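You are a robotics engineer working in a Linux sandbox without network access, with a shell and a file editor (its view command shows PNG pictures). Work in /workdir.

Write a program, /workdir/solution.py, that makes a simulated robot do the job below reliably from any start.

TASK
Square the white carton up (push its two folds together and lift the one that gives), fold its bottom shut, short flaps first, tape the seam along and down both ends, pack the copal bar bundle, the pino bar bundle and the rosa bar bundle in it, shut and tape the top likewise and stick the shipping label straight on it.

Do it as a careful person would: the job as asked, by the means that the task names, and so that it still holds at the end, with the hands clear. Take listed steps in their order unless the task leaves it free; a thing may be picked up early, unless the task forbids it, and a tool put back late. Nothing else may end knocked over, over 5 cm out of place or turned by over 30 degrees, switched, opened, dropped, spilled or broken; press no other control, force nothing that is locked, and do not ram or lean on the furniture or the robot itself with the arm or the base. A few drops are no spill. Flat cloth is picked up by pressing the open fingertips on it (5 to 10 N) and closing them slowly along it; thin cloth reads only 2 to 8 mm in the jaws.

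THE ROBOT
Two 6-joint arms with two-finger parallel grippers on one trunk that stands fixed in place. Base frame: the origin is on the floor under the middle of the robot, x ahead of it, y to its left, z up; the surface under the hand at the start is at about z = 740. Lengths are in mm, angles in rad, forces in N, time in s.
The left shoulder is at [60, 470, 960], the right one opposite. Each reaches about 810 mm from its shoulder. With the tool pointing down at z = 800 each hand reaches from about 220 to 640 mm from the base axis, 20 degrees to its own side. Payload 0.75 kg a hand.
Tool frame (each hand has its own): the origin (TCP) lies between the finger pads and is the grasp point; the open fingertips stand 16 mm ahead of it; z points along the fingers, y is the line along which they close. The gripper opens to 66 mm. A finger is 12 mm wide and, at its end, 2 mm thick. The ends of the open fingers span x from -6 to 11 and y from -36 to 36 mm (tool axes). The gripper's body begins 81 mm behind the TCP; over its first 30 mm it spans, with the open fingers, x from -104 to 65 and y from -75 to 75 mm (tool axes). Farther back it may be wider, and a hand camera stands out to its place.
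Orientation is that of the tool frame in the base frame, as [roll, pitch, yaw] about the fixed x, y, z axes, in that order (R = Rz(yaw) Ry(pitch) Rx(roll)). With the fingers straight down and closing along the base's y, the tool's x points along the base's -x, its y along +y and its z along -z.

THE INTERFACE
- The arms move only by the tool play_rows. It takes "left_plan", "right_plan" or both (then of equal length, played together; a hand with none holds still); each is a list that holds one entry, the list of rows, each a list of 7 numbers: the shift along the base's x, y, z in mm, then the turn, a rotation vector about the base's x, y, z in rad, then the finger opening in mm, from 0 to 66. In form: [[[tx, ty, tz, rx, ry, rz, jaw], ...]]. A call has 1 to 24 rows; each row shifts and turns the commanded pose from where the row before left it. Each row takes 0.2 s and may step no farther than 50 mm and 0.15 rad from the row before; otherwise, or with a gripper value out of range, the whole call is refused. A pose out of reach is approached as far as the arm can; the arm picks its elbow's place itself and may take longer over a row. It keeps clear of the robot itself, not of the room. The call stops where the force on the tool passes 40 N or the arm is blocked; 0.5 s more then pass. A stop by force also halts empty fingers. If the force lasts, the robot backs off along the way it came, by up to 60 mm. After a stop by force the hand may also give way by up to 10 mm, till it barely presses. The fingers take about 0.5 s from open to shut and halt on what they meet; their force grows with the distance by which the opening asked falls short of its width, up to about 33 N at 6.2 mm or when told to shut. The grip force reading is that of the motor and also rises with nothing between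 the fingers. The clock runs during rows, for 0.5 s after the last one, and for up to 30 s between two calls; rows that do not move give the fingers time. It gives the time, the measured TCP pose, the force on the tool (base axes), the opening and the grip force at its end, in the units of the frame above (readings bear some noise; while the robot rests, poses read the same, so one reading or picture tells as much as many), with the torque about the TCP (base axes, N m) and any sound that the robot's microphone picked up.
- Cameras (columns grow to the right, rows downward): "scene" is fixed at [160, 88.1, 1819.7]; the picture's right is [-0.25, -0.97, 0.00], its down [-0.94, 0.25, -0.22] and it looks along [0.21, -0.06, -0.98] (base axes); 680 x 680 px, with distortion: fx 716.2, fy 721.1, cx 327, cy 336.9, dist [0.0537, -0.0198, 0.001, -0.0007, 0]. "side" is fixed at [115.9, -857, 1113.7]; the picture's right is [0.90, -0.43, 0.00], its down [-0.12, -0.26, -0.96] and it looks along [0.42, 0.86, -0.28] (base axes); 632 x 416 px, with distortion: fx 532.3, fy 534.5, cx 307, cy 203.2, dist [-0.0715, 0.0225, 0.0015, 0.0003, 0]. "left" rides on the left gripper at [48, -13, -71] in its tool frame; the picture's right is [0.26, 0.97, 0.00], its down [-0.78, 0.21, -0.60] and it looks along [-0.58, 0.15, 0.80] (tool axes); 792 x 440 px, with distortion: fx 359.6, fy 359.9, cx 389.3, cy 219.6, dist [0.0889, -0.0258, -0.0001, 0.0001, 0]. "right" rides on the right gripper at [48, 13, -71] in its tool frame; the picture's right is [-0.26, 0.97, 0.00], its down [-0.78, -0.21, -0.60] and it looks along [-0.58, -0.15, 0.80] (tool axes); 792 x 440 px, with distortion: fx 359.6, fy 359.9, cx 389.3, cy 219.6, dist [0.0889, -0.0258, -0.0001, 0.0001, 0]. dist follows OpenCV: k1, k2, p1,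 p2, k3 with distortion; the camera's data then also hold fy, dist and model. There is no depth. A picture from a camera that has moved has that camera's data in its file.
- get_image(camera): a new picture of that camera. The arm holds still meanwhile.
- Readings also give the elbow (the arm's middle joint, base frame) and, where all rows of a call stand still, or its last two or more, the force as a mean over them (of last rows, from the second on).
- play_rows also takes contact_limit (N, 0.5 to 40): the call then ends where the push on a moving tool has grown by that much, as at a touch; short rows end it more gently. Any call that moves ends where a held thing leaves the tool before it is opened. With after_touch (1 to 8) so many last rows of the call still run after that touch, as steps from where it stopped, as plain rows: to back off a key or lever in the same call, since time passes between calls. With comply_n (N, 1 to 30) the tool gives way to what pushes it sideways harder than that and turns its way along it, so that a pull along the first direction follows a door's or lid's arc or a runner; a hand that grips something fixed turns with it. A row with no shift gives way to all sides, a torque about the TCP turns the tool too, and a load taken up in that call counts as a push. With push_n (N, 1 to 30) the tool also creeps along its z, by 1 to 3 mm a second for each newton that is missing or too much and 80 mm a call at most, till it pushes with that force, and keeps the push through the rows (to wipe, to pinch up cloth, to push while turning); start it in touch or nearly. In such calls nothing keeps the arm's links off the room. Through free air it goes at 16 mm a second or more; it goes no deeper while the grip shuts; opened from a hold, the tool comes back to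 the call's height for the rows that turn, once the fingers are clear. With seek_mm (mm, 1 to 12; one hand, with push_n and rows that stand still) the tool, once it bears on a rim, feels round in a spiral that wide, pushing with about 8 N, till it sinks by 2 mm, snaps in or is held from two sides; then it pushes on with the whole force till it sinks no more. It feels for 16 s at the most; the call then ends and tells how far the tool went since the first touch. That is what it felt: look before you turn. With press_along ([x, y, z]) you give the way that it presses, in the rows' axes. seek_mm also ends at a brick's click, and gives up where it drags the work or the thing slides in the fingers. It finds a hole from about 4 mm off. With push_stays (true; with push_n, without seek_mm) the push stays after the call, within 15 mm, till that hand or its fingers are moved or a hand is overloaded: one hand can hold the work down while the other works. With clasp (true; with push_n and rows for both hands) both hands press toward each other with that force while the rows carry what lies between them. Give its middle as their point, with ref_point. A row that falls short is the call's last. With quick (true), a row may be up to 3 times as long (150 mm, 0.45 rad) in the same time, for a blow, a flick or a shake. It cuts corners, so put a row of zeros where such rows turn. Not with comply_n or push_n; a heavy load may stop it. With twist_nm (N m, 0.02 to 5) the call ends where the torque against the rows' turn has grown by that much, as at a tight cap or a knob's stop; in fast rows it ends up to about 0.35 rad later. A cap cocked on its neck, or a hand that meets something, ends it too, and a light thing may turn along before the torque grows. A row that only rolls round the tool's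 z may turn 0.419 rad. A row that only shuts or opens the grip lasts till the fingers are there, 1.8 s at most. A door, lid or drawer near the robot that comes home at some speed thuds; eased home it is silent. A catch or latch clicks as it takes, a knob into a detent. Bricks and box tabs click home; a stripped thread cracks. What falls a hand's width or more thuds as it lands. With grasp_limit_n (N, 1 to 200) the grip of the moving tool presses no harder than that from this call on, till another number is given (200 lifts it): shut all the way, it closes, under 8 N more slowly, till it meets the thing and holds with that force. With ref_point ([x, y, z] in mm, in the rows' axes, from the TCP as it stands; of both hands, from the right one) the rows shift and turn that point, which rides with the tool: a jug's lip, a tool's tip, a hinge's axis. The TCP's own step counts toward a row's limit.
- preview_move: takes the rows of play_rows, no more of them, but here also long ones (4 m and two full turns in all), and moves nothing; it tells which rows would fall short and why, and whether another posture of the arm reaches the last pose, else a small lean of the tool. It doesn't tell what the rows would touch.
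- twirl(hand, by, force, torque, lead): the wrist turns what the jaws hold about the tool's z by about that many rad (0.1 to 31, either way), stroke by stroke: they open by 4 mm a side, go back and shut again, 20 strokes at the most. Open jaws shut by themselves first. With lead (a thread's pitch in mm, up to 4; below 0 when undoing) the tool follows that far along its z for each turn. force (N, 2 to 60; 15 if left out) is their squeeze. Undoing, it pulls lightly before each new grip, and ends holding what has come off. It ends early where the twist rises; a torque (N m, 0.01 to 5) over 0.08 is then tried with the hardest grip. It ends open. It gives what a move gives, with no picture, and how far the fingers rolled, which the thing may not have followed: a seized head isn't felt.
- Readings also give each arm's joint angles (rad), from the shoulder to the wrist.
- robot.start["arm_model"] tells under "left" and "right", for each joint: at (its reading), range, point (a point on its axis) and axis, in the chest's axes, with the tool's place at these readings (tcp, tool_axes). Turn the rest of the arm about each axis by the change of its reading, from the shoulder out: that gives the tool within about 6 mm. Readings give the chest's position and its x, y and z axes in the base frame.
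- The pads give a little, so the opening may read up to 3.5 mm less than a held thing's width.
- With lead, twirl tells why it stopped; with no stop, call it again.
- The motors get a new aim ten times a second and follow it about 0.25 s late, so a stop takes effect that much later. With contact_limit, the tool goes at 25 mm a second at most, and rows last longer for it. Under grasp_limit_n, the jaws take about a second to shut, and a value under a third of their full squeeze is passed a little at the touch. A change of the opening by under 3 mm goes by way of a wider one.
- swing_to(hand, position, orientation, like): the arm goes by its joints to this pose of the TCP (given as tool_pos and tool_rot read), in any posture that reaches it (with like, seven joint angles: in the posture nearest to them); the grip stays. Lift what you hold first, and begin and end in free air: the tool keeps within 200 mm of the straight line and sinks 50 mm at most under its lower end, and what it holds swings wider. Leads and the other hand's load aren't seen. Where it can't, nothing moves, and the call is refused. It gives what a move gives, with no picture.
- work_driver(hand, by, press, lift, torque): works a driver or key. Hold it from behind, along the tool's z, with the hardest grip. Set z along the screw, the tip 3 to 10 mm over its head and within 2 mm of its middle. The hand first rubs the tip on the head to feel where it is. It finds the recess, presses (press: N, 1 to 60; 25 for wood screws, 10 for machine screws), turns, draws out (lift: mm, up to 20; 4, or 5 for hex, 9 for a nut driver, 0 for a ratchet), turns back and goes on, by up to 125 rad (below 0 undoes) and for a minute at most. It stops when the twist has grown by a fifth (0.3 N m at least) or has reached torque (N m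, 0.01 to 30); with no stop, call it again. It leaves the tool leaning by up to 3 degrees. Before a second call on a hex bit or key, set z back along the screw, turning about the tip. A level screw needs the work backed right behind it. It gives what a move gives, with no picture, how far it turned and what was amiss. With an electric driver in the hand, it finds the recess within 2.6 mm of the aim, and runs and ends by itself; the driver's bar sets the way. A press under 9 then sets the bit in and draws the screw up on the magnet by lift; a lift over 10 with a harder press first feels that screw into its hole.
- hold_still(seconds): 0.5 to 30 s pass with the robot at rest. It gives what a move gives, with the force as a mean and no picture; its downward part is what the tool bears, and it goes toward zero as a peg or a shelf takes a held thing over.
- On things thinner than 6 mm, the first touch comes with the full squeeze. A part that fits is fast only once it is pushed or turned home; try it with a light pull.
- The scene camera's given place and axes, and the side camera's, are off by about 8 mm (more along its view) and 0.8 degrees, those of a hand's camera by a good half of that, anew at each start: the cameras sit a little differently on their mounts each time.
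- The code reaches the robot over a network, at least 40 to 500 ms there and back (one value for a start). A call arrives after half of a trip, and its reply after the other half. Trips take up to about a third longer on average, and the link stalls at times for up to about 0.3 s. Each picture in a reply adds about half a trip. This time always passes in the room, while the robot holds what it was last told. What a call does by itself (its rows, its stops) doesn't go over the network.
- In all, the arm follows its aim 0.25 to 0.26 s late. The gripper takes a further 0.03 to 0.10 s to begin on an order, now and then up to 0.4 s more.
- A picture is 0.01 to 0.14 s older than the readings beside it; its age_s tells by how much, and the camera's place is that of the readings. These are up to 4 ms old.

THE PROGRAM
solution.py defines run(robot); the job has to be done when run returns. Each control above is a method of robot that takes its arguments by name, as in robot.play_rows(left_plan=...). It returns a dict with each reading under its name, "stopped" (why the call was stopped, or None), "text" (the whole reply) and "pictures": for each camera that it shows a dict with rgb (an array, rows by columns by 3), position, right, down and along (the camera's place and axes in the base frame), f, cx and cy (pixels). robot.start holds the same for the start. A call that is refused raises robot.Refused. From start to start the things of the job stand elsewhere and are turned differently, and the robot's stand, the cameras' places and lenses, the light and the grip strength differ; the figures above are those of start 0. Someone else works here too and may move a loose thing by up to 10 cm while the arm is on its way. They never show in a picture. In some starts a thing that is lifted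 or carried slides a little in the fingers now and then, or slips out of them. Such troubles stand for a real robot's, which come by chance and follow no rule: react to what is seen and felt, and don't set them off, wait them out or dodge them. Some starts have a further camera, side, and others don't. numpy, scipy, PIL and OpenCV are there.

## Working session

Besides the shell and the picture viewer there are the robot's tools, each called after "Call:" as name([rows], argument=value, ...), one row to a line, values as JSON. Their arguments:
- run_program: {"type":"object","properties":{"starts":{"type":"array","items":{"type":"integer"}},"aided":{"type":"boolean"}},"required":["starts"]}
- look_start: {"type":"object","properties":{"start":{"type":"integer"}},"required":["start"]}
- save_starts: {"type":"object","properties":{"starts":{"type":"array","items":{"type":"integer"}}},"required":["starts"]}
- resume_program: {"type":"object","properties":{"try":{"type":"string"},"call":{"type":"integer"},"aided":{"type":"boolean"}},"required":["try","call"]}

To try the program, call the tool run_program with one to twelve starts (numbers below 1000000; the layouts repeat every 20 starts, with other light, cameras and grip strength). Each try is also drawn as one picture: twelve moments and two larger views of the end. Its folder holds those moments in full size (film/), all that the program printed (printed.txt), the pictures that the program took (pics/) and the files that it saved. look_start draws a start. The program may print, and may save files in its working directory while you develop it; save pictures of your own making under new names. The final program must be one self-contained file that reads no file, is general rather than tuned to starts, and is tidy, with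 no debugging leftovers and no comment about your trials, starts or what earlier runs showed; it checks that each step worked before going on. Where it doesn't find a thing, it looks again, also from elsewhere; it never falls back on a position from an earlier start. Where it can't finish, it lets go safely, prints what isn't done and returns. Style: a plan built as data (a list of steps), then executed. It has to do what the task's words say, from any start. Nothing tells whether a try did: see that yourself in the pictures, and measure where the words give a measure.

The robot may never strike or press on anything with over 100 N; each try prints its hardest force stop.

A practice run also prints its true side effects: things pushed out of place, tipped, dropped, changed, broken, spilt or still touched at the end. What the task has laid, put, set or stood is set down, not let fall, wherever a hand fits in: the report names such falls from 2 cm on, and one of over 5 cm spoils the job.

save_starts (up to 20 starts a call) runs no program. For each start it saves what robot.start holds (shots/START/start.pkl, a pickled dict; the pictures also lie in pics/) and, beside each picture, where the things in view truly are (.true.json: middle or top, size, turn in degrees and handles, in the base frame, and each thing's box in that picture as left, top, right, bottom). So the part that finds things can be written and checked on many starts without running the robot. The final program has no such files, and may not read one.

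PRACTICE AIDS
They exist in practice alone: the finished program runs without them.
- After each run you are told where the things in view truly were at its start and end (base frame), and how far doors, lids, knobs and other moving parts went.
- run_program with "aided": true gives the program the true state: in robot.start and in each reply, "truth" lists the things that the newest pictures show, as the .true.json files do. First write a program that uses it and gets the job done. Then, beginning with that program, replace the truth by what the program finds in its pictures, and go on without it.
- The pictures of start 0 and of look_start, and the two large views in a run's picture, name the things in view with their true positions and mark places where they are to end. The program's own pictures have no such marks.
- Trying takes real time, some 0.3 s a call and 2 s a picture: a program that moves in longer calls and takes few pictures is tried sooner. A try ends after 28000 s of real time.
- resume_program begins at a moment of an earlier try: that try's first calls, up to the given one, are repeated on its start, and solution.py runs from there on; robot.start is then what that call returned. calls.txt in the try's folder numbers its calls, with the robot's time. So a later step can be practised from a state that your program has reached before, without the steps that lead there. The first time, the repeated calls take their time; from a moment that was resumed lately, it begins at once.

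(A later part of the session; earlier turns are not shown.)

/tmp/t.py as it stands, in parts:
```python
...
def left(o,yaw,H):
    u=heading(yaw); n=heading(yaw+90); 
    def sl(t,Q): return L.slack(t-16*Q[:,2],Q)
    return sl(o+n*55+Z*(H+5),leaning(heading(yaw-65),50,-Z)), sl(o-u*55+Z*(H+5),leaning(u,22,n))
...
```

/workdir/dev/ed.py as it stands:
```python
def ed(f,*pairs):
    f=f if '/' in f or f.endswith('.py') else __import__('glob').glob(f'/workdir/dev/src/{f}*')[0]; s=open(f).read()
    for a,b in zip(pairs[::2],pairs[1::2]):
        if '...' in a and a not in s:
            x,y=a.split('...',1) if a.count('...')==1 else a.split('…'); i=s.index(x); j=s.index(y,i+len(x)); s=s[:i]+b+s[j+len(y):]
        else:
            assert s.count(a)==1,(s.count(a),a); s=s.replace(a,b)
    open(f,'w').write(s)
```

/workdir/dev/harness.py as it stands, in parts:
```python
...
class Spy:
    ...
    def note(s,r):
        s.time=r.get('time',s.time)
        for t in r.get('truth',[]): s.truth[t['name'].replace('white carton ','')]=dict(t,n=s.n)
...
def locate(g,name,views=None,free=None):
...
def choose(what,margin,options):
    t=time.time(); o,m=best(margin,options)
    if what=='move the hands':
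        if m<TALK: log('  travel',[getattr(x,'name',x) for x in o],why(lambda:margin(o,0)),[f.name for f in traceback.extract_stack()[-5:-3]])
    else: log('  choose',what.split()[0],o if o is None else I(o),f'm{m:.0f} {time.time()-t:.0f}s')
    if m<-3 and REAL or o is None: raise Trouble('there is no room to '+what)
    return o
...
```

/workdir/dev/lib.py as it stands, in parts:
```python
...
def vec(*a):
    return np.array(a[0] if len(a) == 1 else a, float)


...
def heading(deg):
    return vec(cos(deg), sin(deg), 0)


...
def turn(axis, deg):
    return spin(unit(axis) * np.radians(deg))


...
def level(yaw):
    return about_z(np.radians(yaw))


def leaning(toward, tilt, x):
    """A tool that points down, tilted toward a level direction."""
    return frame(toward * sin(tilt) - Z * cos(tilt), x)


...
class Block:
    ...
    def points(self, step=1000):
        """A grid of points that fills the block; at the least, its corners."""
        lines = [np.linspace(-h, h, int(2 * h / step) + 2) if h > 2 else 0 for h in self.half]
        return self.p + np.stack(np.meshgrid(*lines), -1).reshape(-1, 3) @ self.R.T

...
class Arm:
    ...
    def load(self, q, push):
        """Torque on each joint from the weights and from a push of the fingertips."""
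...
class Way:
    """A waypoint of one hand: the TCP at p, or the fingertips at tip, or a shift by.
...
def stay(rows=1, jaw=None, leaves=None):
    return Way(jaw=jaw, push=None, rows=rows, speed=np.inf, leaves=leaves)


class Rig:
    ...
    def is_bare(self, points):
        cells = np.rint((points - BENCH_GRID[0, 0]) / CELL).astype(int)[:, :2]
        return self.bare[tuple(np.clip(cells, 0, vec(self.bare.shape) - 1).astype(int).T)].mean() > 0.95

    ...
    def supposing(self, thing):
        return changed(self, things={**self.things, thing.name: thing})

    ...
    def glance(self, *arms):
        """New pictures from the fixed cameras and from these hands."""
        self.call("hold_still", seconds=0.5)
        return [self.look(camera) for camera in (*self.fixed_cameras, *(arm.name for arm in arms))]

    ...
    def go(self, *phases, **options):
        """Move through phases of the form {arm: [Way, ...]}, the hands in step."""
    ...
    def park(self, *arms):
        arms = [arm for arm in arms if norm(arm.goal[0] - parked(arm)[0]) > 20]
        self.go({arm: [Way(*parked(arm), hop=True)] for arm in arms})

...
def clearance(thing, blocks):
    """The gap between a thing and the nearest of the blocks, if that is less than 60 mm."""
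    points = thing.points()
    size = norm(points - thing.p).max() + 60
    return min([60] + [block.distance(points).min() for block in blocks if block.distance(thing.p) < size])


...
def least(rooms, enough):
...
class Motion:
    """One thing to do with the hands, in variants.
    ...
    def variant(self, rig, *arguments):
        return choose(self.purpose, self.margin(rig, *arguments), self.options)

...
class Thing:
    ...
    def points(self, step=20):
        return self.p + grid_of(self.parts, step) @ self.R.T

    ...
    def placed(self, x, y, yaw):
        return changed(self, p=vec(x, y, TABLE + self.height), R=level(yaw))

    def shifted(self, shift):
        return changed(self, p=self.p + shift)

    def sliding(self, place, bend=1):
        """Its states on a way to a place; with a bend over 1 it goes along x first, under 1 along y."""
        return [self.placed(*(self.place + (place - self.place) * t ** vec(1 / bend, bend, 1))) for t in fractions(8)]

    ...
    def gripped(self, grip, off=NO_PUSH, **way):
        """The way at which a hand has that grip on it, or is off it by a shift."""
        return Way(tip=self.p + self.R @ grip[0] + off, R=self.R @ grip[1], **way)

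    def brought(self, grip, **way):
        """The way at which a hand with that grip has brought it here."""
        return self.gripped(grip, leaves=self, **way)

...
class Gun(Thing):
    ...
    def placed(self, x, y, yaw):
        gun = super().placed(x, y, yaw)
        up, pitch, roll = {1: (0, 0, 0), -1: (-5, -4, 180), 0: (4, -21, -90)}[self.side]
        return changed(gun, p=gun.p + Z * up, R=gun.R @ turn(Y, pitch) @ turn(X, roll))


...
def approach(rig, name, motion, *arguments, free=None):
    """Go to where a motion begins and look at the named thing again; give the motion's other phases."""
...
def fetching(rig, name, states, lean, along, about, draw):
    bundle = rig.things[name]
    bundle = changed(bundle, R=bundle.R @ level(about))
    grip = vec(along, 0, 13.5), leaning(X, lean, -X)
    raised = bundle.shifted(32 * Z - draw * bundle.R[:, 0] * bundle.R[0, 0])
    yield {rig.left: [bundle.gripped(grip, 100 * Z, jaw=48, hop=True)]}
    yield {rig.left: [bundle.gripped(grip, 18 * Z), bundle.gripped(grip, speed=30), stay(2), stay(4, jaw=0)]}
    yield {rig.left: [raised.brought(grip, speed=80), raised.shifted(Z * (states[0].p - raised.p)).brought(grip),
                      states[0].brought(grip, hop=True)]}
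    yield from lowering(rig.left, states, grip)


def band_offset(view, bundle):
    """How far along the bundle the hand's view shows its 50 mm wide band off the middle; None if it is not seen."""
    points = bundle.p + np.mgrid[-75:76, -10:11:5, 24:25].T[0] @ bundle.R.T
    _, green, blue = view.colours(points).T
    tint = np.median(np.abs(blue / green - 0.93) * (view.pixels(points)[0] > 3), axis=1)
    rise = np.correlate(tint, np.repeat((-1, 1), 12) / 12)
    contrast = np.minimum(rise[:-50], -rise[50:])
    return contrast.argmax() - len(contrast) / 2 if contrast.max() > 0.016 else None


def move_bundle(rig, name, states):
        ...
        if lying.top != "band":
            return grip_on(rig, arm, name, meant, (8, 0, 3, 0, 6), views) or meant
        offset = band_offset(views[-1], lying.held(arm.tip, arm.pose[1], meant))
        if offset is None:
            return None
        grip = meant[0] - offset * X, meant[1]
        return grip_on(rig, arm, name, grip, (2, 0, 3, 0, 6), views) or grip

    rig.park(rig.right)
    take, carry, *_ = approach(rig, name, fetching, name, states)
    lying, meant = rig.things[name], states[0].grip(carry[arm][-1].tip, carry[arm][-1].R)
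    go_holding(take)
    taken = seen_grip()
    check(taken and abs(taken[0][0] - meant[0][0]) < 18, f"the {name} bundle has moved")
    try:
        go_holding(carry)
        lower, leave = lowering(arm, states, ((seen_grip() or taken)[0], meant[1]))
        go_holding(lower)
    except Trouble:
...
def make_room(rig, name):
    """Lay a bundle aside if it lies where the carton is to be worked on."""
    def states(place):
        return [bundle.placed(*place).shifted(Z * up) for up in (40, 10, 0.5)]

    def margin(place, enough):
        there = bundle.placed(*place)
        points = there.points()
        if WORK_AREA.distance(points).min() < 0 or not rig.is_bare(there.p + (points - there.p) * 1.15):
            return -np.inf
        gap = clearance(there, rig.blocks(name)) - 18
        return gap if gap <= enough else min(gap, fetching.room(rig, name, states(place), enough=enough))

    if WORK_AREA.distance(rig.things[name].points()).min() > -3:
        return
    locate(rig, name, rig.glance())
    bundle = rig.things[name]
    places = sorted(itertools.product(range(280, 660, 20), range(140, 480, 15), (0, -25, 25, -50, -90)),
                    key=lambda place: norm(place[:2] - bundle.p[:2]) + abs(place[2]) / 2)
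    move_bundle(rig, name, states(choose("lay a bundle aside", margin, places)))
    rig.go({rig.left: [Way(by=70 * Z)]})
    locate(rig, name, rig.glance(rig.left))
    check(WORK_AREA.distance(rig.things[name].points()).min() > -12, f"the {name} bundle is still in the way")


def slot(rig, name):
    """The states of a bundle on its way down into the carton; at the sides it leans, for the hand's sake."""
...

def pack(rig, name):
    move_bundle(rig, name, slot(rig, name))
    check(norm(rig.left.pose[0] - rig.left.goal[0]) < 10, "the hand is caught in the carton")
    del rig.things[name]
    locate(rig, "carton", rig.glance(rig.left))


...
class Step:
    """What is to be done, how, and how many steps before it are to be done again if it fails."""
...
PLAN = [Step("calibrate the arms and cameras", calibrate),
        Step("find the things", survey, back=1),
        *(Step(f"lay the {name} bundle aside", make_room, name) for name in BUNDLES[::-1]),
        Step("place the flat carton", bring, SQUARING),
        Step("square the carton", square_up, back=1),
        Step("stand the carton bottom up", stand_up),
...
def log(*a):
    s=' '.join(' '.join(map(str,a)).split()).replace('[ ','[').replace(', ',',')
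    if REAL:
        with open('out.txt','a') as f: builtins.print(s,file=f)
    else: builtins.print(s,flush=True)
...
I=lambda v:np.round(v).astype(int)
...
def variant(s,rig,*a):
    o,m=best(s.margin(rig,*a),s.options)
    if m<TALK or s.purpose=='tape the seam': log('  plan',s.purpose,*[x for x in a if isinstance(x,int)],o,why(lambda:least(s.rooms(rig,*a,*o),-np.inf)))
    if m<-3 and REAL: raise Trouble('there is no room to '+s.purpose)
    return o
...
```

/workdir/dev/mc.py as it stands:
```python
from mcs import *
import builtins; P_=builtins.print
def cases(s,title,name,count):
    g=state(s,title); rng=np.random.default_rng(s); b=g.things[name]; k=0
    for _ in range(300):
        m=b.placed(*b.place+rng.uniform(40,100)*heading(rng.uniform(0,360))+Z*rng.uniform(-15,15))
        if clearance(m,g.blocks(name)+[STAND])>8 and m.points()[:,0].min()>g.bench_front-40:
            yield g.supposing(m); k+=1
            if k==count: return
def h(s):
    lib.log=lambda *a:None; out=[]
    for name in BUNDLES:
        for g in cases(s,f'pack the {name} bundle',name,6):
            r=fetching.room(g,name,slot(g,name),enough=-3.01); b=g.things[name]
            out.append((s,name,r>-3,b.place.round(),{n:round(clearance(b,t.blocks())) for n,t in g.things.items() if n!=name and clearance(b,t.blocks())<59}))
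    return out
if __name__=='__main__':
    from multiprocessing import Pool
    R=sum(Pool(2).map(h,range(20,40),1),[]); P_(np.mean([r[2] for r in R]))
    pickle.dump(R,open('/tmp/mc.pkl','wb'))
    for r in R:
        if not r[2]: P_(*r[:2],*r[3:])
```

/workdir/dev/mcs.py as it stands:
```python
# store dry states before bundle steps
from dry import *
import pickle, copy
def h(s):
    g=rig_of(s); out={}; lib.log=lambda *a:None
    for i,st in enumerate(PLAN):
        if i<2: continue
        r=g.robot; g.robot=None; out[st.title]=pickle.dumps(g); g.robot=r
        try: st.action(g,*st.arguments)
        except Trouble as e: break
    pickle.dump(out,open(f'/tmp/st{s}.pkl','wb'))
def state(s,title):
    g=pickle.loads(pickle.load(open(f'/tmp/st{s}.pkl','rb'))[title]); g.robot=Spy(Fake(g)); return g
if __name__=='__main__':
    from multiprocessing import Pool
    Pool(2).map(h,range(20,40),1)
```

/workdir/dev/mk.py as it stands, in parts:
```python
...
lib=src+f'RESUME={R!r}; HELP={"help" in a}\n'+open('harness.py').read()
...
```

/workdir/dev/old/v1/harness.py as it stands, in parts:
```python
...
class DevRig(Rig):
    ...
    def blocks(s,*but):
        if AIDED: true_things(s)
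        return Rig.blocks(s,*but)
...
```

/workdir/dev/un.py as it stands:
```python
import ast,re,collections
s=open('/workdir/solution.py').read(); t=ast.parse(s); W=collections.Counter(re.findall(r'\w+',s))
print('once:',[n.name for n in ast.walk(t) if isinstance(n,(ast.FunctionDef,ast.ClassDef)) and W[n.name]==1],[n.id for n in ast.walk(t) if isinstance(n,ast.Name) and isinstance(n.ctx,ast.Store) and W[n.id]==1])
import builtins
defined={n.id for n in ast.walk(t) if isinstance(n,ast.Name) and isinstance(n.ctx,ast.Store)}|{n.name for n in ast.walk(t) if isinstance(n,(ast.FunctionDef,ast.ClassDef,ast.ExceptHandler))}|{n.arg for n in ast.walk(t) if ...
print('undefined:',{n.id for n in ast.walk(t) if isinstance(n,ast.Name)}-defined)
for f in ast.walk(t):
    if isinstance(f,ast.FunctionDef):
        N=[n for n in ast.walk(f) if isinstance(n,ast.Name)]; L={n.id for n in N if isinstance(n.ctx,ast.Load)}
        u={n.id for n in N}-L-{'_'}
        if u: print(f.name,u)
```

View /workdir/v/a.jpg

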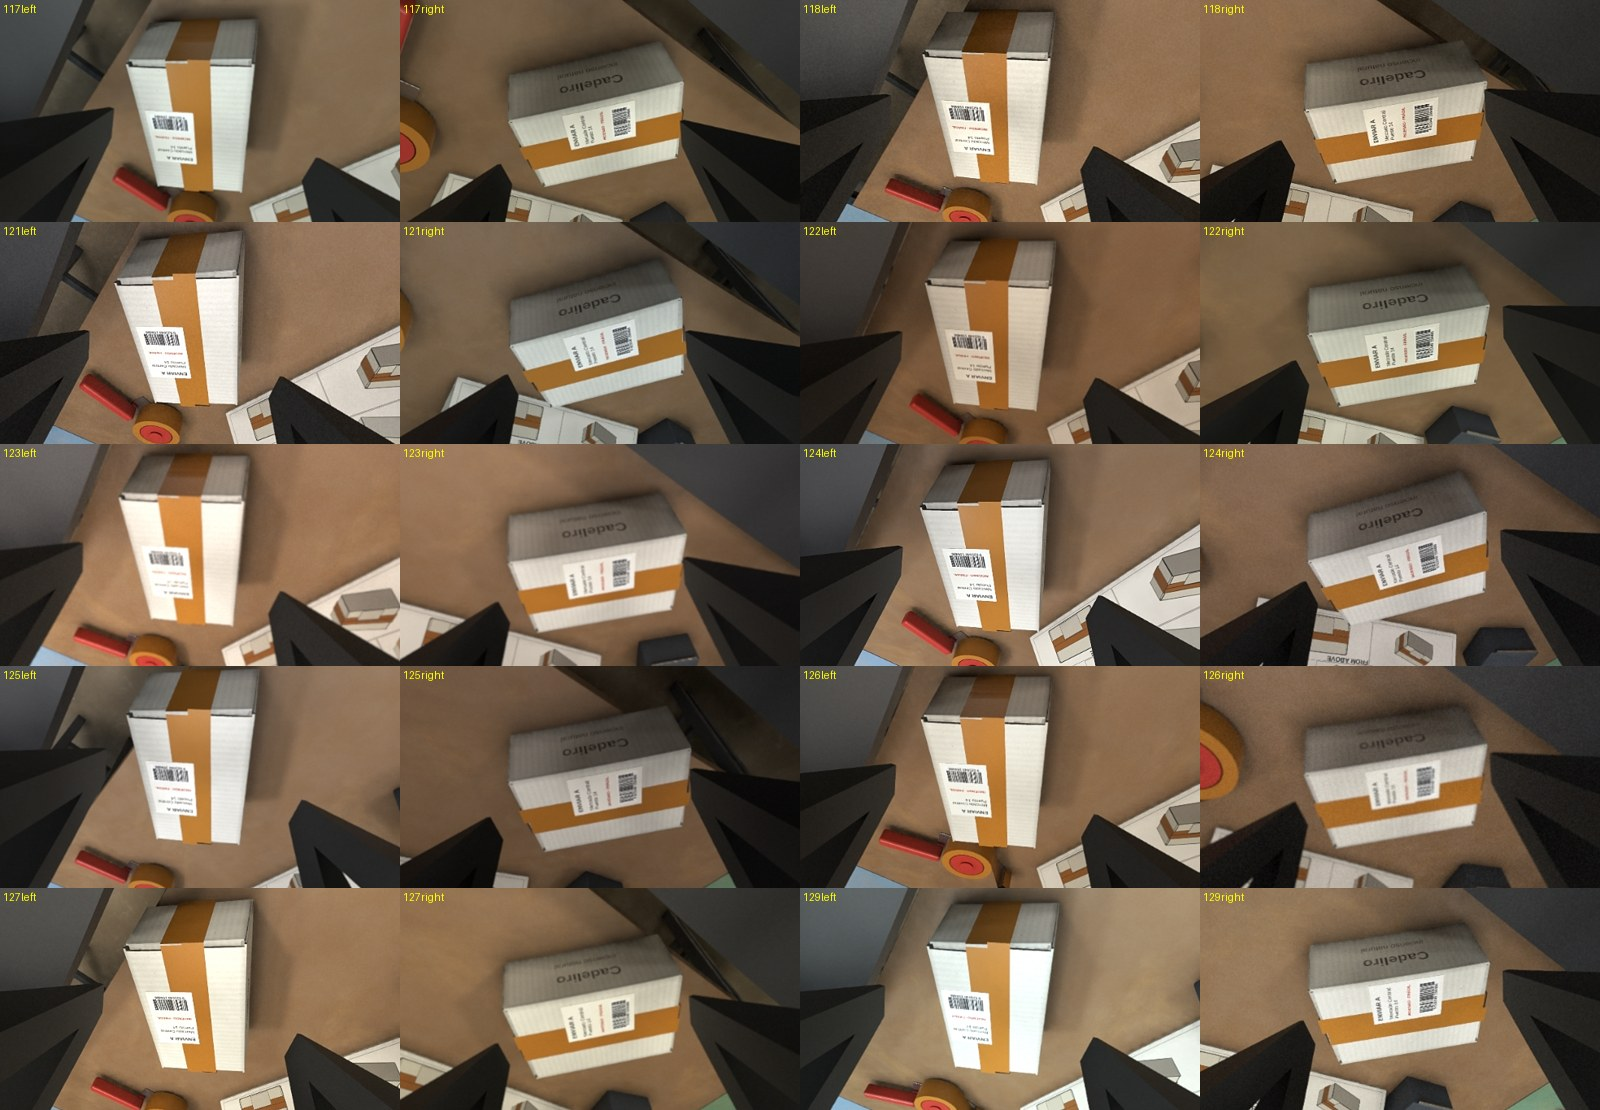

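```bash
cd /workdir/dev; export OMP_NUM_THREADS=1; python3 - <<'E'
from ed import ed
ed('55','''def band_offset(view''','''@Motion("pull a bundle free", (-55, 55, 0), (10, 30, 48, -15), (0, 180), (0, 22, -22), touches=("carton",))
def pulling(rig, name, place, along, lean, about, cant):
    bundle = rig.things[name]
    grip = vec(along, 0, 13.5 + abs(cant) / 6), level(about) @ turn(X, cant) @ leaning(X, lean, -X)
    yield {rig.left: [bundle.gripped(grip, 100 * Z, jaw=50, hop=True)]}
    yield {rig.left: [bundle.gripped(grip, 18 * Z), bundle.gripped(grip, speed=30), stay(2), stay(4, jaw=0),
                      *(state.brought(grip, speed=60) for state in bundle.sliding(place)),
                      stay(), stay(4, jaw=50), Way(by=100 * Z)]}


def free_bundle(rig, name, states):
    """Pull a bundle into the open if there is no room to fetch it from where it lies."""
    def margin(place, enough):
        there = bundle.placed(*place)
        room = clearance(there, rig.blocks(name)) - 10
        if room > enough:
            room = min(room, fetching.room(rig.supposing(there), name, states, enough=enough))
        return min(room, pulling.room(rig, name, place, enough=enough)) if room > enough else room

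    if fetching.room(rig, name, states) < -3:
        bundle = rig.things[name]
        places = [bundle.place + far * heading(way) + swivel * Z
                  for far in (40, 75, 110) for swivel in (0, 25, -25) for way in range(0, 360, 30)]
        places = [place for place in places if place[0] > rig.bench_front + 45 and place[1] < max(bundle.p[1], 260)]
        rig.go(*approach(rig, name, pulling, name, choose("pull a bundle free", margin, places)))
        locate(rig, name, rig.glance(rig.left))


def band_offset(view''',
'''    locate(rig, name, rig.glance())
    bundle = rig.things[name]
''','''    locate(rig, name, rig.glance())
    free_bundle(rig, name, [rig.things[name].placed(420, 220, 0).shifted(120 * Z)])
    bundle = rig.things[name]
''',
'''def pack(rig, name):
''','''def pack(rig, name):
    free_bundle(rig, name, slot(rig, name))
''','rig.left.goal[0]) < 10','rig.left.goal[0]) < 20',
'''        bundle = rig.things[name]
        places = [bundle.place + far''','''        rig.park(rig.right)
        bundle = rig.things[name]
        places = [bundle.place + far''')
E
./mk.py; cat > mc2.py <<'E'
from mc import *
def h(r):
    s,name,ok,place,_=r; g=state(s,f'pack the {name} bundle'); g.note(g.things[name].placed(*place)); O=[]; t0=time.time()
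    lib.log=lambda *a:O.append(' '.join(map(str,a)).strip())
    try: pack(g,name); res='ok'
    except Trouble as e: res=e
    P_(s,name,place,res,round(time.time()-t0),O,flush=True)
from multiprocessing import Pool
Pool(2).map(h,[r for r in pickle.load(open('/tmp/mc.pkl','rb')) if not r[2]],1)
E
time timeout 200 python3 mc2.py; grep -n "choose" harness.py
```

```text
23 16:52
21 copal [536. 265.  16.] ok 1 ['choose pull [501 245  41] m-5 0s', 'plan move a bundle (28, 20, 0, 10) m-5 l.b[550 180 815][2, 35]']
24 pino [474. 279.  20.] ok 1 ['choose pull [379 224  45] m10 0s']
22 pino [302.  82.   7.] ok 2 ['choose pull [302 122   7] m10 1s']
25 pino [650. 170.  16.] ok 1 ['choose pull [575 170  16] m10 1s']
25 pino [662. 171.  16.] ok 1 ['choose pull [587 171  16] m10 1s']
25 pino [578. 127.  27.] ok 1 ['choose pull [558 162  27] m10 1s']
25 pino [686. 179.  13.] ok 1 ['choose pull [648 244 -12] m10 1s']
26 pino [289.  77.  19.] ok 2 ['choose pull [289 117  19] m10 1s']
26 pino [332.  90.  14.] ok 2 ['choose pull [332 130  14] m10 1s']
26 pino [321.  92.  14.] ok 2 ['choose pull [321 132  14] m10 1s']
27 copal [594. 205.   9.] ok 1 ['choose pull [614 240   9] m10 1s']
28 pino [580. 224.  39.] ok 1 ['choose pull [560 259  39] m10 1s']
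29 copal [660. 143.  13.] ok 2 ['choose pull [622 208 -12] m7 2s']
29 copal [563. 129.   7.] ok 1 ['choose pull [563 169  32] m6 1s']
29 copal [704. 140.   3.] ok 2 ['choose pull [649 235 -22] m7 2s']
29 copal [580. 139.  14.] ok 1 ['choose pull [560 174  39] m7 1s']
30 copal [329. 460.  -5.] ok 2 ['choose pull [294 440  20] m10 2s']
30 pino [330. 102.  11.] ok 3 ['choose pull [350 137  11] m10 2s']
32 pino [645. 100.  -3.] ok 2 ['choose pull [608 165  -3] m10 2s']
32 pino [674. 145.  -1.] ok 2 ['choose pull [609 182  -1] m10 2s']
32 pino [666. 119. -10.] ok 2 ['choose pull [601 156 -10] m10 2s']
33 pino [495. 104.   8.] ok 1 ['choose pull [515 139   8] m10 1s']
33 copal [215. 245. -93.] ok 1 ['choose pull [290 245 -68] m6 1s']
39 copal [306. 417.  -8.] ok 1 ['choose pull [286 382  17] m10 1s']
39 copal [299. 422.  -3.] ok 2 ['choose pull [299 382  22] m10 2s']
39 copal [333. 428.  -4.] ok 1 ['choose pull [298 408  21] m10 1s']
39 pino [427. 135. -85.] ok 1 ['choose pull [390 200 -60] m10 1s']
96:_locate,_grip_on,_attempt,_choose,_support=locate,grip_on,attempt,choose,support; SUP=[]
141:def choose(what,margin,options):
145:    else: log('  choose',what.split()[0],o if o is None else I(o),f'm{m:.0f} {time.time()-t:.0f}s')
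150:    t=time.time(); o,m=_bp(s,*a); log('  choose work',o if o is None else I(o),f'm{m:.0f} {time.time()-t:.0f}s'); return o,m
real	0m20.509s
user	0m39.376s
sys	0m0.119s
```

```bash
cd /workdir/dev; sed -n 136,152p harness.py; cat mk.py; cat e75.py | head -40
```

```text
    o,m=best(s.margin(rig,*a),s.options)
    if m<TALK or s.purpose=='tape the seam': log('  plan',s.purpose,*[x for x in a if isinstance(x,int)],o,why(lambda:least(s.rooms(rig,*a,*o),-np.inf)))
    if m<-3 and REAL: raise Trouble('there is no room to '+s.purpose)
    return o
Motion.variant=variant; TALK=4; SPLIT={}
def choose(what,margin,options):
    t=time.time(); o,m=best(margin,options)
    if what=='move the hands':
        if m<TALK: log('  travel',[getattr(x,'name',x) for x in o],why(lambda:margin(o,0)),[f.name for f in traceback.extract_stack()[-5:-3]])
    else: log('  choose',what.split()[0],o if o is None else I(o),f'm{m:.0f} {time.time()-t:.0f}s')
    if m<-3 and REAL or o is None: raise Trouble('there is no room to '+what)
    return o
_bp=Station.best_place
def bp(s,*a):
    t=time.time(); o,m=_bp(s,*a); log('  choose work',o if o is None else I(o),f'm{m:.0f} {time.time()-t:.0f}s'); return o,m
Station.best_place=bp
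def attempt(g,title,action,*args):
#!/usr/bin/env python3
# mk.py [final] [help] [tries=N] [stop=I] [RUN_start:stepindex ...] [extra.py] -> solution.py and dev/lib.py
import sys,glob,py_compile,os,time,re
os.chdir('/workdir/dev'); a=sys.argv[1:]; R=[]; tail=''
src=''.join(open(f).read() for f in sorted(glob.glob('src/*.py')))
for x in a:
    if ':' in x:
        r,i=x.split(':'); r=r.replace('_','_start') if 'start' not in r else r; d=(glob.glob(f'/workdir/runs/{r}')or glob.glob(f'/workdir/runs/{r}*'))[0]; n=int(i[1:]) if i[0]=='#' else int(re.search(rf'^={i} \S+ #(\d+)',open(d+'/out.txt').read(),re.M)[1]); assert re.search(rf'^=\d+ \S+ #{n} ',open(d+'/out.txt').read(),re.M),'no such mark'; R.append((os.path.basename(d),n)); print('resume',*R[-1])
    if x.startswith('tries='): tail+=f'TRIES={x[6:]}\n'
    if x.startswith('stop='): tail+=f'del PLAN[{x[5:]}:]\n'
    if x.startswith('split='): tail+='SPLIT[%s]=%s\n'%tuple(x[6:].split(','))
    if x.endswith('.py'): tail+=open(x).read()
lib=src+f'RESUME={R!r}; HELP={"help" in a}\n'+open('harness.py').read()
open('lib.py','w').write(lib); py_compile.compile('lib.py',doraise=True)
if a: open('../solution.py','w').write(src if 'final' in a else lib+tail)
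print(time.strftime('%d %H:%M'))
_call=DevRig.call; LEFT=[None]
def call(s,control,**a):
    if LEFT[0] is not None and s.right.carried[0] and 'right_plan' in a:
        rows=a['right_plan'][0]; k=LEFT[0]; LEFT[0]-=len(rows)
        if LEFT[0]<0:
            LEFT[0]=None; rows=rows[:k]+[r[:6]+[30] for r in rows[k:k+2]]+[[0]*6+[30]]*3+[[0]*7]*3
            _call(s,control,right_plan=[rows]); s.rest_here(); s.say('dropped'); raise Trouble('dropped')
    _call(s,control,**a)
DevRig.call=call
def drop(g):
    rng=np.random.default_rng(int(time.time()*1000)%100000); LEFT[0]=int(rng.uniform(8,88)); log('  drop at row',LEFT[0])
    c=changed(g.carton,opened=90).rolled(0,0,180,-90).placed(*TAPING.usual)
    if rng.random()<0.5: c=c.rolled(0,0,0,180).placed(345,-175,-50); c.p[2]=790; c=c.folded(slice(4),90)
    try:
        take_gun(g); ph=list(taping.phases(g.supposing(c),0,-60,48)); g.go(ph[0],ph[1]); LEFT[0]=0; g.go({g.right:[stay(2)]})
    except Trouble as e:
        if 'dropped' not in str(e): raise
    let_go(g)
def back(g):
    try: return_gun(g)
    finally: t=g.robot.truth['red tape gun']; log('  GUN',t['handles'],t['yaw'],t['tilt'],t['centre'])
PLAN[2:]=[s for i in range(5) for s in(Step(f'drop{i}',drop),Step(f'back{i}',back))]
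recover=lambda g:attempt(g,'clear',let_go)
```

```bash
cd /workdir/dev; export OMP_NUM_THREADS=1; python3 - <<'E'
from ed import ed
ed('55','''def free_bundle(rig, name, states):...def band_offset(view''','''def free_bundle(rig, name, states):
    """Pull a bundle into the open if there is no room to fetch it from where it lies."""
    def rooms(there, enough):
        yield there.p[0] - rig.bench_front - 45
        yield np.inf if there.p[1] < max(bundle.p[1], 260) or rig.is_bare(there.points()) else -np.inf
        yield clearance(there, rig.blocks(name)) - 10
        yield fetching.room(rig.supposing(there), name, states, enough=enough)
        yield pulling.room(rig, name, there.place, enough=enough)

    bundle = rig.things[name]
    if fetching.room(rig, name, states) < -3:
        places = [bundle.place + far * heading(way) + swivel * Z
                  for far in (40, 75, 110) for swivel in (0, 25, -25) for way in range(0, 360, 30)]
        place = choose(pulling.purpose, lambda at, enough: least(rooms(bundle.placed(*at), enough), enough), places)
        rig.park(rig.right)
        rig.go(*approach(rig, name, pulling, name, place))
        locate(rig, name, rig.glance(rig.left))


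def band_offset(view''')
ed('70','TRIES = 4','TRIES = 6')
E
cat > e85.py <<'E'
def drill(g,name,want):
    b=g.things[name]; opts=pulling.options; pulling.options=[o for o in opts if want(*o)]
    try:
        places=[b.place+75*heading(w)+25*Z*s for w in range(90,450,30) for s in (1,-1)]
        place=choose('pull',lambda p,e:min(clearance(b.placed(*p),g.blocks(name))-10,pulling.room(g,name,p,enough=e)) if p[0]>g.bench_front+45 and p[1]<330 else -99,places)
        v=pulling.variant(g,name,place); g.park(g.right)
        g.go(*approach(g,name,pulling,name,place)); locate(g,name,g.glance(g.left)); log('  PULL',v,I(b.place),I(place),I(g.things[name].place),g.things[name].top)
    finally: pulling.options=opts
PLAN[2:]=[Step('a',drill,'rosa',lambda a,l,ab,c:l==48 and a),Step('b',drill,'pino',lambda a,l,ab,c:c and a),Step('c',drill,'copal',lambda a,l,ab,c:a)]
TRIES=2
E
./mk.py dev e85.py; (time timeout 200 python3 mc2.py) 2>&1 | grep -v "m10\|m[5-9] "
```

```text
23 16:54

real	0m22.040s
user	0m42.534s
sys	0m0.138s
```

Call:
run_program(starts=[40,43,45], aided=true)

```text
start 40: the program ran to its end; ended at 175 s after 77 calls; force stops 0; side effects: none; picture: runs/085_start40/film.png
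truly, at the start (base frame, mm): white carton middle [482.0, -105.0, 742.0], turned -108.0 degrees; copal bar bundle middle [363.0, 85.0, 753.0], turned -87.0 degrees; white carton inside top [442.0, -92.0, 808.0], turned -108.0 degrees; pino bar bundle middle [363.0, 147.0, 753.0], turned -90.0 degrees; rosa bar bundle middle [348.0, 311.0, 753.0], turned 173.0 degrees; shipping label middle [501.0, 129.0, 815.0], turned -88.0 degrees; white carton back bottom flap middle [364.0, -203.0, 750.0], turned to 0.0 degrees (shut 90.0, open 0.0); white carton front bottom flap middle [405.0, -79.0, 742.0], turned to 0.0 degrees (shut 90.0, open 0.0); white carton left bottom flap middle [421.0, -42.0, 748.0], turned to 0.0 degrees (shut 90.0, open 0.0); white carton back wall middle [441.0, -228.0, 750.0], turned to 178.0 degrees (shut 90.0, open 0.0); white carton right bottom flap middle [355.0, -242.0, 744.0], turned to -0.0 degrees (shut 90.0, open 0.0); white carton left wall middle [495.0, -67.0, 748.0], turned to 2.0 degrees (shut 90.0, open 0.0); white carton right wall middle [429.0, -267.0, 744.0], turned to 2.0 degrees (shut 90.0, open 0.0); white carton back top flap middle [519.0, -254.0, 750.0], turned to 0.0 degrees (shut 90.0, open 0.0); white carton front top flap middle [559.0, -130.0, 742.0], turned to 0.0 degrees (shut 90.0, open 0.0); white carton left top flap middle [568.0, -91.0, 748.0], turned to 0.0 degrees (shut 90.0, open 0.0)
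truly, at the end (base frame, mm): white carton middle [482.0, -105.0, 742.0], turned -108.0 degrees; copal bar bundle middle [297.0, 46.0, 753.0], turned -63.0 degrees; white carton inside top [442.0, -92.0, 808.0], turned -108.0 degrees; pino bar bundle middle [285.0, 143.0, 753.0], turned -65.0 degrees; rosa bar bundle middle [283.0, 276.0, 753.0], turned -164.0 degrees; shipping label middle [501.0, 129.0, 815.0], turned -88.0 degrees; red tape gun middle [424.0, -430.0, 769.0], turned 15.0 degrees; clear sliding lid middle [365.0, 718.0, 749.0], turned -90.0 degrees; white carton right wall middle [429.0, -267.0, 744.0], turned to 2.0 degrees (shut 90.0, open 0.0); white carton right bottom flap middle [355.0, -242.0, 744.0], turned to -0.0 degrees (shut 90.0, open 0.0); canela bar bundle middle [535.0, 713.0, 757.0], turned 0.0 degrees; white carton back wall middle [441.0, -228.0, 750.0], turned to 178.0 degrees (shut 90.0, open 0.0); white carton back bottom flap middle [364.0, -203.0, 750.0], turned to 0.0 degrees (shut 90.0, open 0.0); white carton back top flap middle [519.0, -254.0, 750.0], turned to 0.0 degrees (shut 90.0, open 0.0)
truly, parts that move: white carton back bottom flap turns from 90 (shut) to 0 (open) degrees: 0 at the start, 0 to 0 on the way, 0 at the end; white carton front bottom flap turns from 90 (shut) to 0 (open) degrees: 0 at the start, 0 to 0 on the way, 0 at the end; white carton left bottom flap turns from 90 (shut) to 0 (open) degrees: 0 at the start, 0 to 0 on the way, 0 at the end; white carton back wall turns from 90 (shut) to 0 (open) degrees: 178 at the start, 178 to 178 on the way, 178 at the end; white carton right bottom flap turns from 90 (shut) to 0 (open) degrees: -0 at the start, -0 to -0 on the way, -0 at the end;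 white carton left wall turns from 90 (shut) to 0 (open) degrees: 2 at the start, 2 to 2 on the way, 2 at the end; white carton right wall turns from 90 (shut) to 0 (open) degrees: 2 at the start, 2 to 2 on the way, 2 at the end; white carton back top flap turns from 90 (shut) to 0 (open) degrees: 0 at the start, 0 to 0 on the way, 0 at the end

start 43: the program ran to its end; ended at 171 s after 77 calls; force stops 0; side effects: none; picture: runs/085_start43/film.png
truly, at the start (base frame, mm): copal bar bundle middle [278.0, 36.0, 753.0], turned -90.0 degrees; white carton inside top [219.0, -126.0, 808.0], turned -86.0 degrees; pino bar bundle middle [299.0, 100.0, 753.0], turned -88.0 degrees; rosa bar bundle middle [351.0, 265.0, 753.0], turned -164.0 degrees; shipping label middle [474.0, 120.0, 815.0], turned -52.0 degrees; white carton left top flap middle [336.0, -77.0, 748.0], turned to 0.0 degrees (shut 90.0, open 0.0); white carton front top flap middle [342.0, -117.0, 742.0], turned to 0.0 degrees (shut 90.0, open 0.0); white carton left wall middle [258.0, -83.0, 748.0], turned to 2.0 degrees (shut 90.0, open 0.0); white carton back top flap middle [351.0, -247.0, 750.0], turned to 0.0 degrees (shut 90.0, open 0.0); white carton left bottom flap middle [181.0, -88.0, 748.0], turned to 0.0 degrees (shut 90.0, open 0.0); white carton back wall middle [270.0, -252.0, 750.0], turned to 178.0 degrees (shut 90.0, open 0.0); white carton front bottom flap middle [180.0, -128.0, 742.0], turned to 0.0 degrees (shut 90.0, open 0.0); white carton back bottom flap middle [189.0, -258.0, 750.0], turned to 0.0 degrees (shut 90.0, open 0.0); label feeder middle [504.0, 143.0, 777.0], turned -52.0 degrees; leaflet middle [666.0, -202.0, 873.0], turned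 -92.0 degrees
truly, at the end (base frame, mm): white carton middle [261.0, -123.0, 742.0], turned -86.0 degrees; copal bar bundle middle [350.0, 37.0, 753.0], turned -115.0 degrees; white carton inside top [219.0, -126.0, 808.0], turned -86.0 degrees; pino bar bundle middle [298.0, 169.0, 753.0], turned -65.0 degrees; rosa bar bundle middle [313.0, 324.0, 753.0], turned -141.0 degrees; shipping label middle [474.0, 120.0, 815.0], turned -52.0 degrees; red tape gun middle [413.0, -543.0, 769.0], turned 10.0 degrees; clear sliding lid middle [315.0, 668.0, 749.0], turned -90.0 degrees; white carton right top flap middle [350.0, -287.0, 744.0], turned to -0.0 degrees (shut 90.0, open 0.0); canela bar bundle middle [485.0, 663.0, 757.0], turned 0.0 degrees; white carton back wall middle [270.0, -252.0, 750.0], turned to 178.0 degrees (shut 90.0, open 0.0); white carton back top flap middle [351.0, -247.0, 750.0], turned to 0.0 degrees (shut 90.0, open 0.0); white carton back bottom flap middle [189.0, -258.0, 750.0], turned to 0.0 degrees (shut 90.0, open 0.0)
truly, parts that move: white carton left top flap turns from 90 (shut) to 0 (open) degrees: 0 at the start, 0 to 0 on the way, 0 at the end; white carton front top flap turns from 90 (shut) to 0 (open) degrees: 0 at the start, 0 to 0 on the way, 0 at the end; white carton left wall turns from 90 (shut) to 0 (open) degrees: 2 at the start, 2 to 2 on the way, 2 at the end; white carton back top flap turns from 90 (shut) to 0 (open) degrees: 0 at the start, 0 to 0 on the way, 0 at the end; white carton left bottom flap turns from 90 (shut) to 0 (open) degrees: 0 at the start, 0 to 0 on the way, 0 at the end; white carton back wall turns from 90 (shut) to 0 (open) degrees: 178 at the start, 178 to 178 on the way, 178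 at the end; white carton front bottom flap turns from 90 (shut) to 0 (open) degrees: 0 at the start, 0 to 0 on the way, 0 at the end; white carton back bottom flap turns from 90 (shut) to 0 (open) degrees: 0 at the start, 0 to 0 on the way, 0 at the end

start 45: the program ran to its end; ended at 159 s after 74 calls; force stops 0; side effects: none; picture: runs/085_start45/film.png
truly, at the start (base frame, mm): white carton middle [458.0, -217.0, 742.0], turned -88.0 degrees; copal bar bundle middle [446.0, -15.0, 753.0], turned -82.0 degrees; white carton inside top [416.0, -218.0, 808.0], turned -88.0 degrees; pino bar bundle middle [480.0, 94.0, 753.0], turned -90.0 degrees; rosa bar bundle middle [429.0, 204.0, 753.0], turned -79.0 degrees; shipping label middle [627.0, 58.0, 815.0], turned -96.0 degrees; white carton back bottom flap middle [380.0, -349.0, 750.0], turned to 0.0 degrees (shut 90.0, open 0.0); white carton back wall middle [461.0, -347.0, 750.0], turned to 178.0 degrees (shut 90.0, open 0.0); white carton front bottom flap middle [376.0, -219.0, 742.0], turned to 0.0 degrees (shut 90.0, open 0.0); white carton left bottom flap middle [379.0, -179.0, 748.0], turned to 0.0 degrees (shut 90.0, open 0.0); white carton left wall middle [456.0, -177.0, 748.0], turned to 2.0 degrees (shut 90.0, open 0.0); white carton right bottom flap middle [385.0, -389.0, 744.0], turned to -0.0 degrees (shut 90.0, open 0.0); white carton right wall middle [463.0, -387.0, 744.0], turned to 2.0 degrees (shut 90.0, open 0.0); white carton back top flap middle [543.0, -344.0, 750.0], turned to 0.0 degrees (shut 90.0, open 0.0); white carton front top flap middle [539.0, -215.0, 742.0], turned to 0.0 degrees (shut 90.0, open 0.0); white carton left top flap middle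 [534.0, -175.0, 748.0], turned to 0.0 degrees (shut 90.0, open 0.0)
truly, at the end (base frame, mm): copal bar bundle middle [441.0, 52.0, 753.0], turned -57.0 degrees; white carton inside top [416.0, -218.0, 808.0], turned -88.0 degrees; pino bar bundle middle [478.0, 161.0, 753.0], turned -66.0 degrees; rosa bar bundle middle [427.0, 276.0, 753.0], turned -54.0 degrees; shipping label middle [627.0, 58.0, 815.0], turned -96.0 degrees; white carton right bottom flap middle [385.0, -389.0, 744.0], turned to -0.0 degrees (shut 90.0, open 0.0); red tape gun middle [469.0, -537.0, 769.0], turned 4.0 degrees; white carton back bottom flap middle [380.0, -349.0, 750.0], turned to 0.0 degrees (shut 90.0, open 0.0); clear sliding lid middle [415.0, 618.0, 749.0], turned -90.0 degrees; white carton right wall middle [463.0, -387.0, 744.0], turned to 2.0 degrees (shut 90.0, open 0.0); white carton back wall middle [461.0, -347.0, 750.0], turned to 178.0 degrees (shut 90.0, open 0.0); white carton back top flap middle [543.0, -344.0, 750.0], turned to 0.0 degrees (shut 90.0, open 0.0); canela bar bundle middle [585.0, 613.0, 757.0], turned 0.0 degrees; white carton front bottom flap middle [376.0, -219.0, 742.0], turned to 0.0 degrees (shut 90.0, open 0.0); white carton left bottom flap middle [379.0, -179.0, 748.0], turned to 0.0 degrees (shut 90.0, open 0.0)
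truly, parts that move: white carton back bottom flap turns from 90 (shut) to 0 (open) degrees: 0 at the start, 0 to 0 on the way, 0 at the end; white carton back wall turns from 90 (shut) to 0 (open) degrees: 178 at the start, 178 to 178 on the way, 178 at the end; white carton front bottom flap turns from 90 (shut) to 0 (open) degrees: 0 at the start, 0 to 0 on the way, 0 at the end; white carton left bottom flap turns from 90 (shut) to 0 (open) degrees: 0 at the start, 0 to 0 on the way, 0 at the end; white carton left wall turns from 90 (shut) to 0 (open) degrees: 2 at the start, 2 to 2 on the way, 2 at the end; white carton right bottom flap turns from 90 (shut) to 0 (open) degrees: -0 at the start, -0 to -0 on the way, -0 at the end; white carton right wall turns from 90 (shut) to 0 (open) degrees: 2 at the start, 2 to 2 on the way, 2 at the end; white carton back top flap turns from 90 (shut) to 0 (open) degrees: 0 at the start, 0 to 0 on the way, 0 at the end
```

```bash
cd /workdir/dev; grep -h "PULL\|!!" ../runs/085*/out.txt; ./mk.py final; python3 un.py; awk 'length>120' ../solution.py; cp ../solution.py final_086.py
```

```text
PULL (55,48,0,0) [352 311 83] [287 273 108] [288 276 107] band
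PULL (-55,10,180,-22) [366 146 0] [291 146 25] [291 143 26] band
PULL (-55,10,180,0) [367 84 3] [302 47 28] [304 46 28] band
!! The carton is packed,taped and labelled.
PULL (-55,48,180,0) [354 260 -75] [317 325 -50] [316 323 -52] band
PULL (-55,10,180,22) [299 97 1] [299 172 26] [300 167 24] band
PULL (-55,10,180,0) [278 34 -1] [353 34 -26] [353 35 -26] band
!! The carton is packed,taped and labelled.
PULL (-55,48,0,0) [427 199 11] [427 274 36] [425 271 36] band
PULL (-55,10,0,22) [480 91 0] [480 166 25] [480 161 24] band
PULL (-55,30,0,0) [445 -19 8] [445 56 33] [444 52 33] band
!! The carton is packed,taped and labelled.
23 17:02
once: ['__call__'] []
undefined: set()
```

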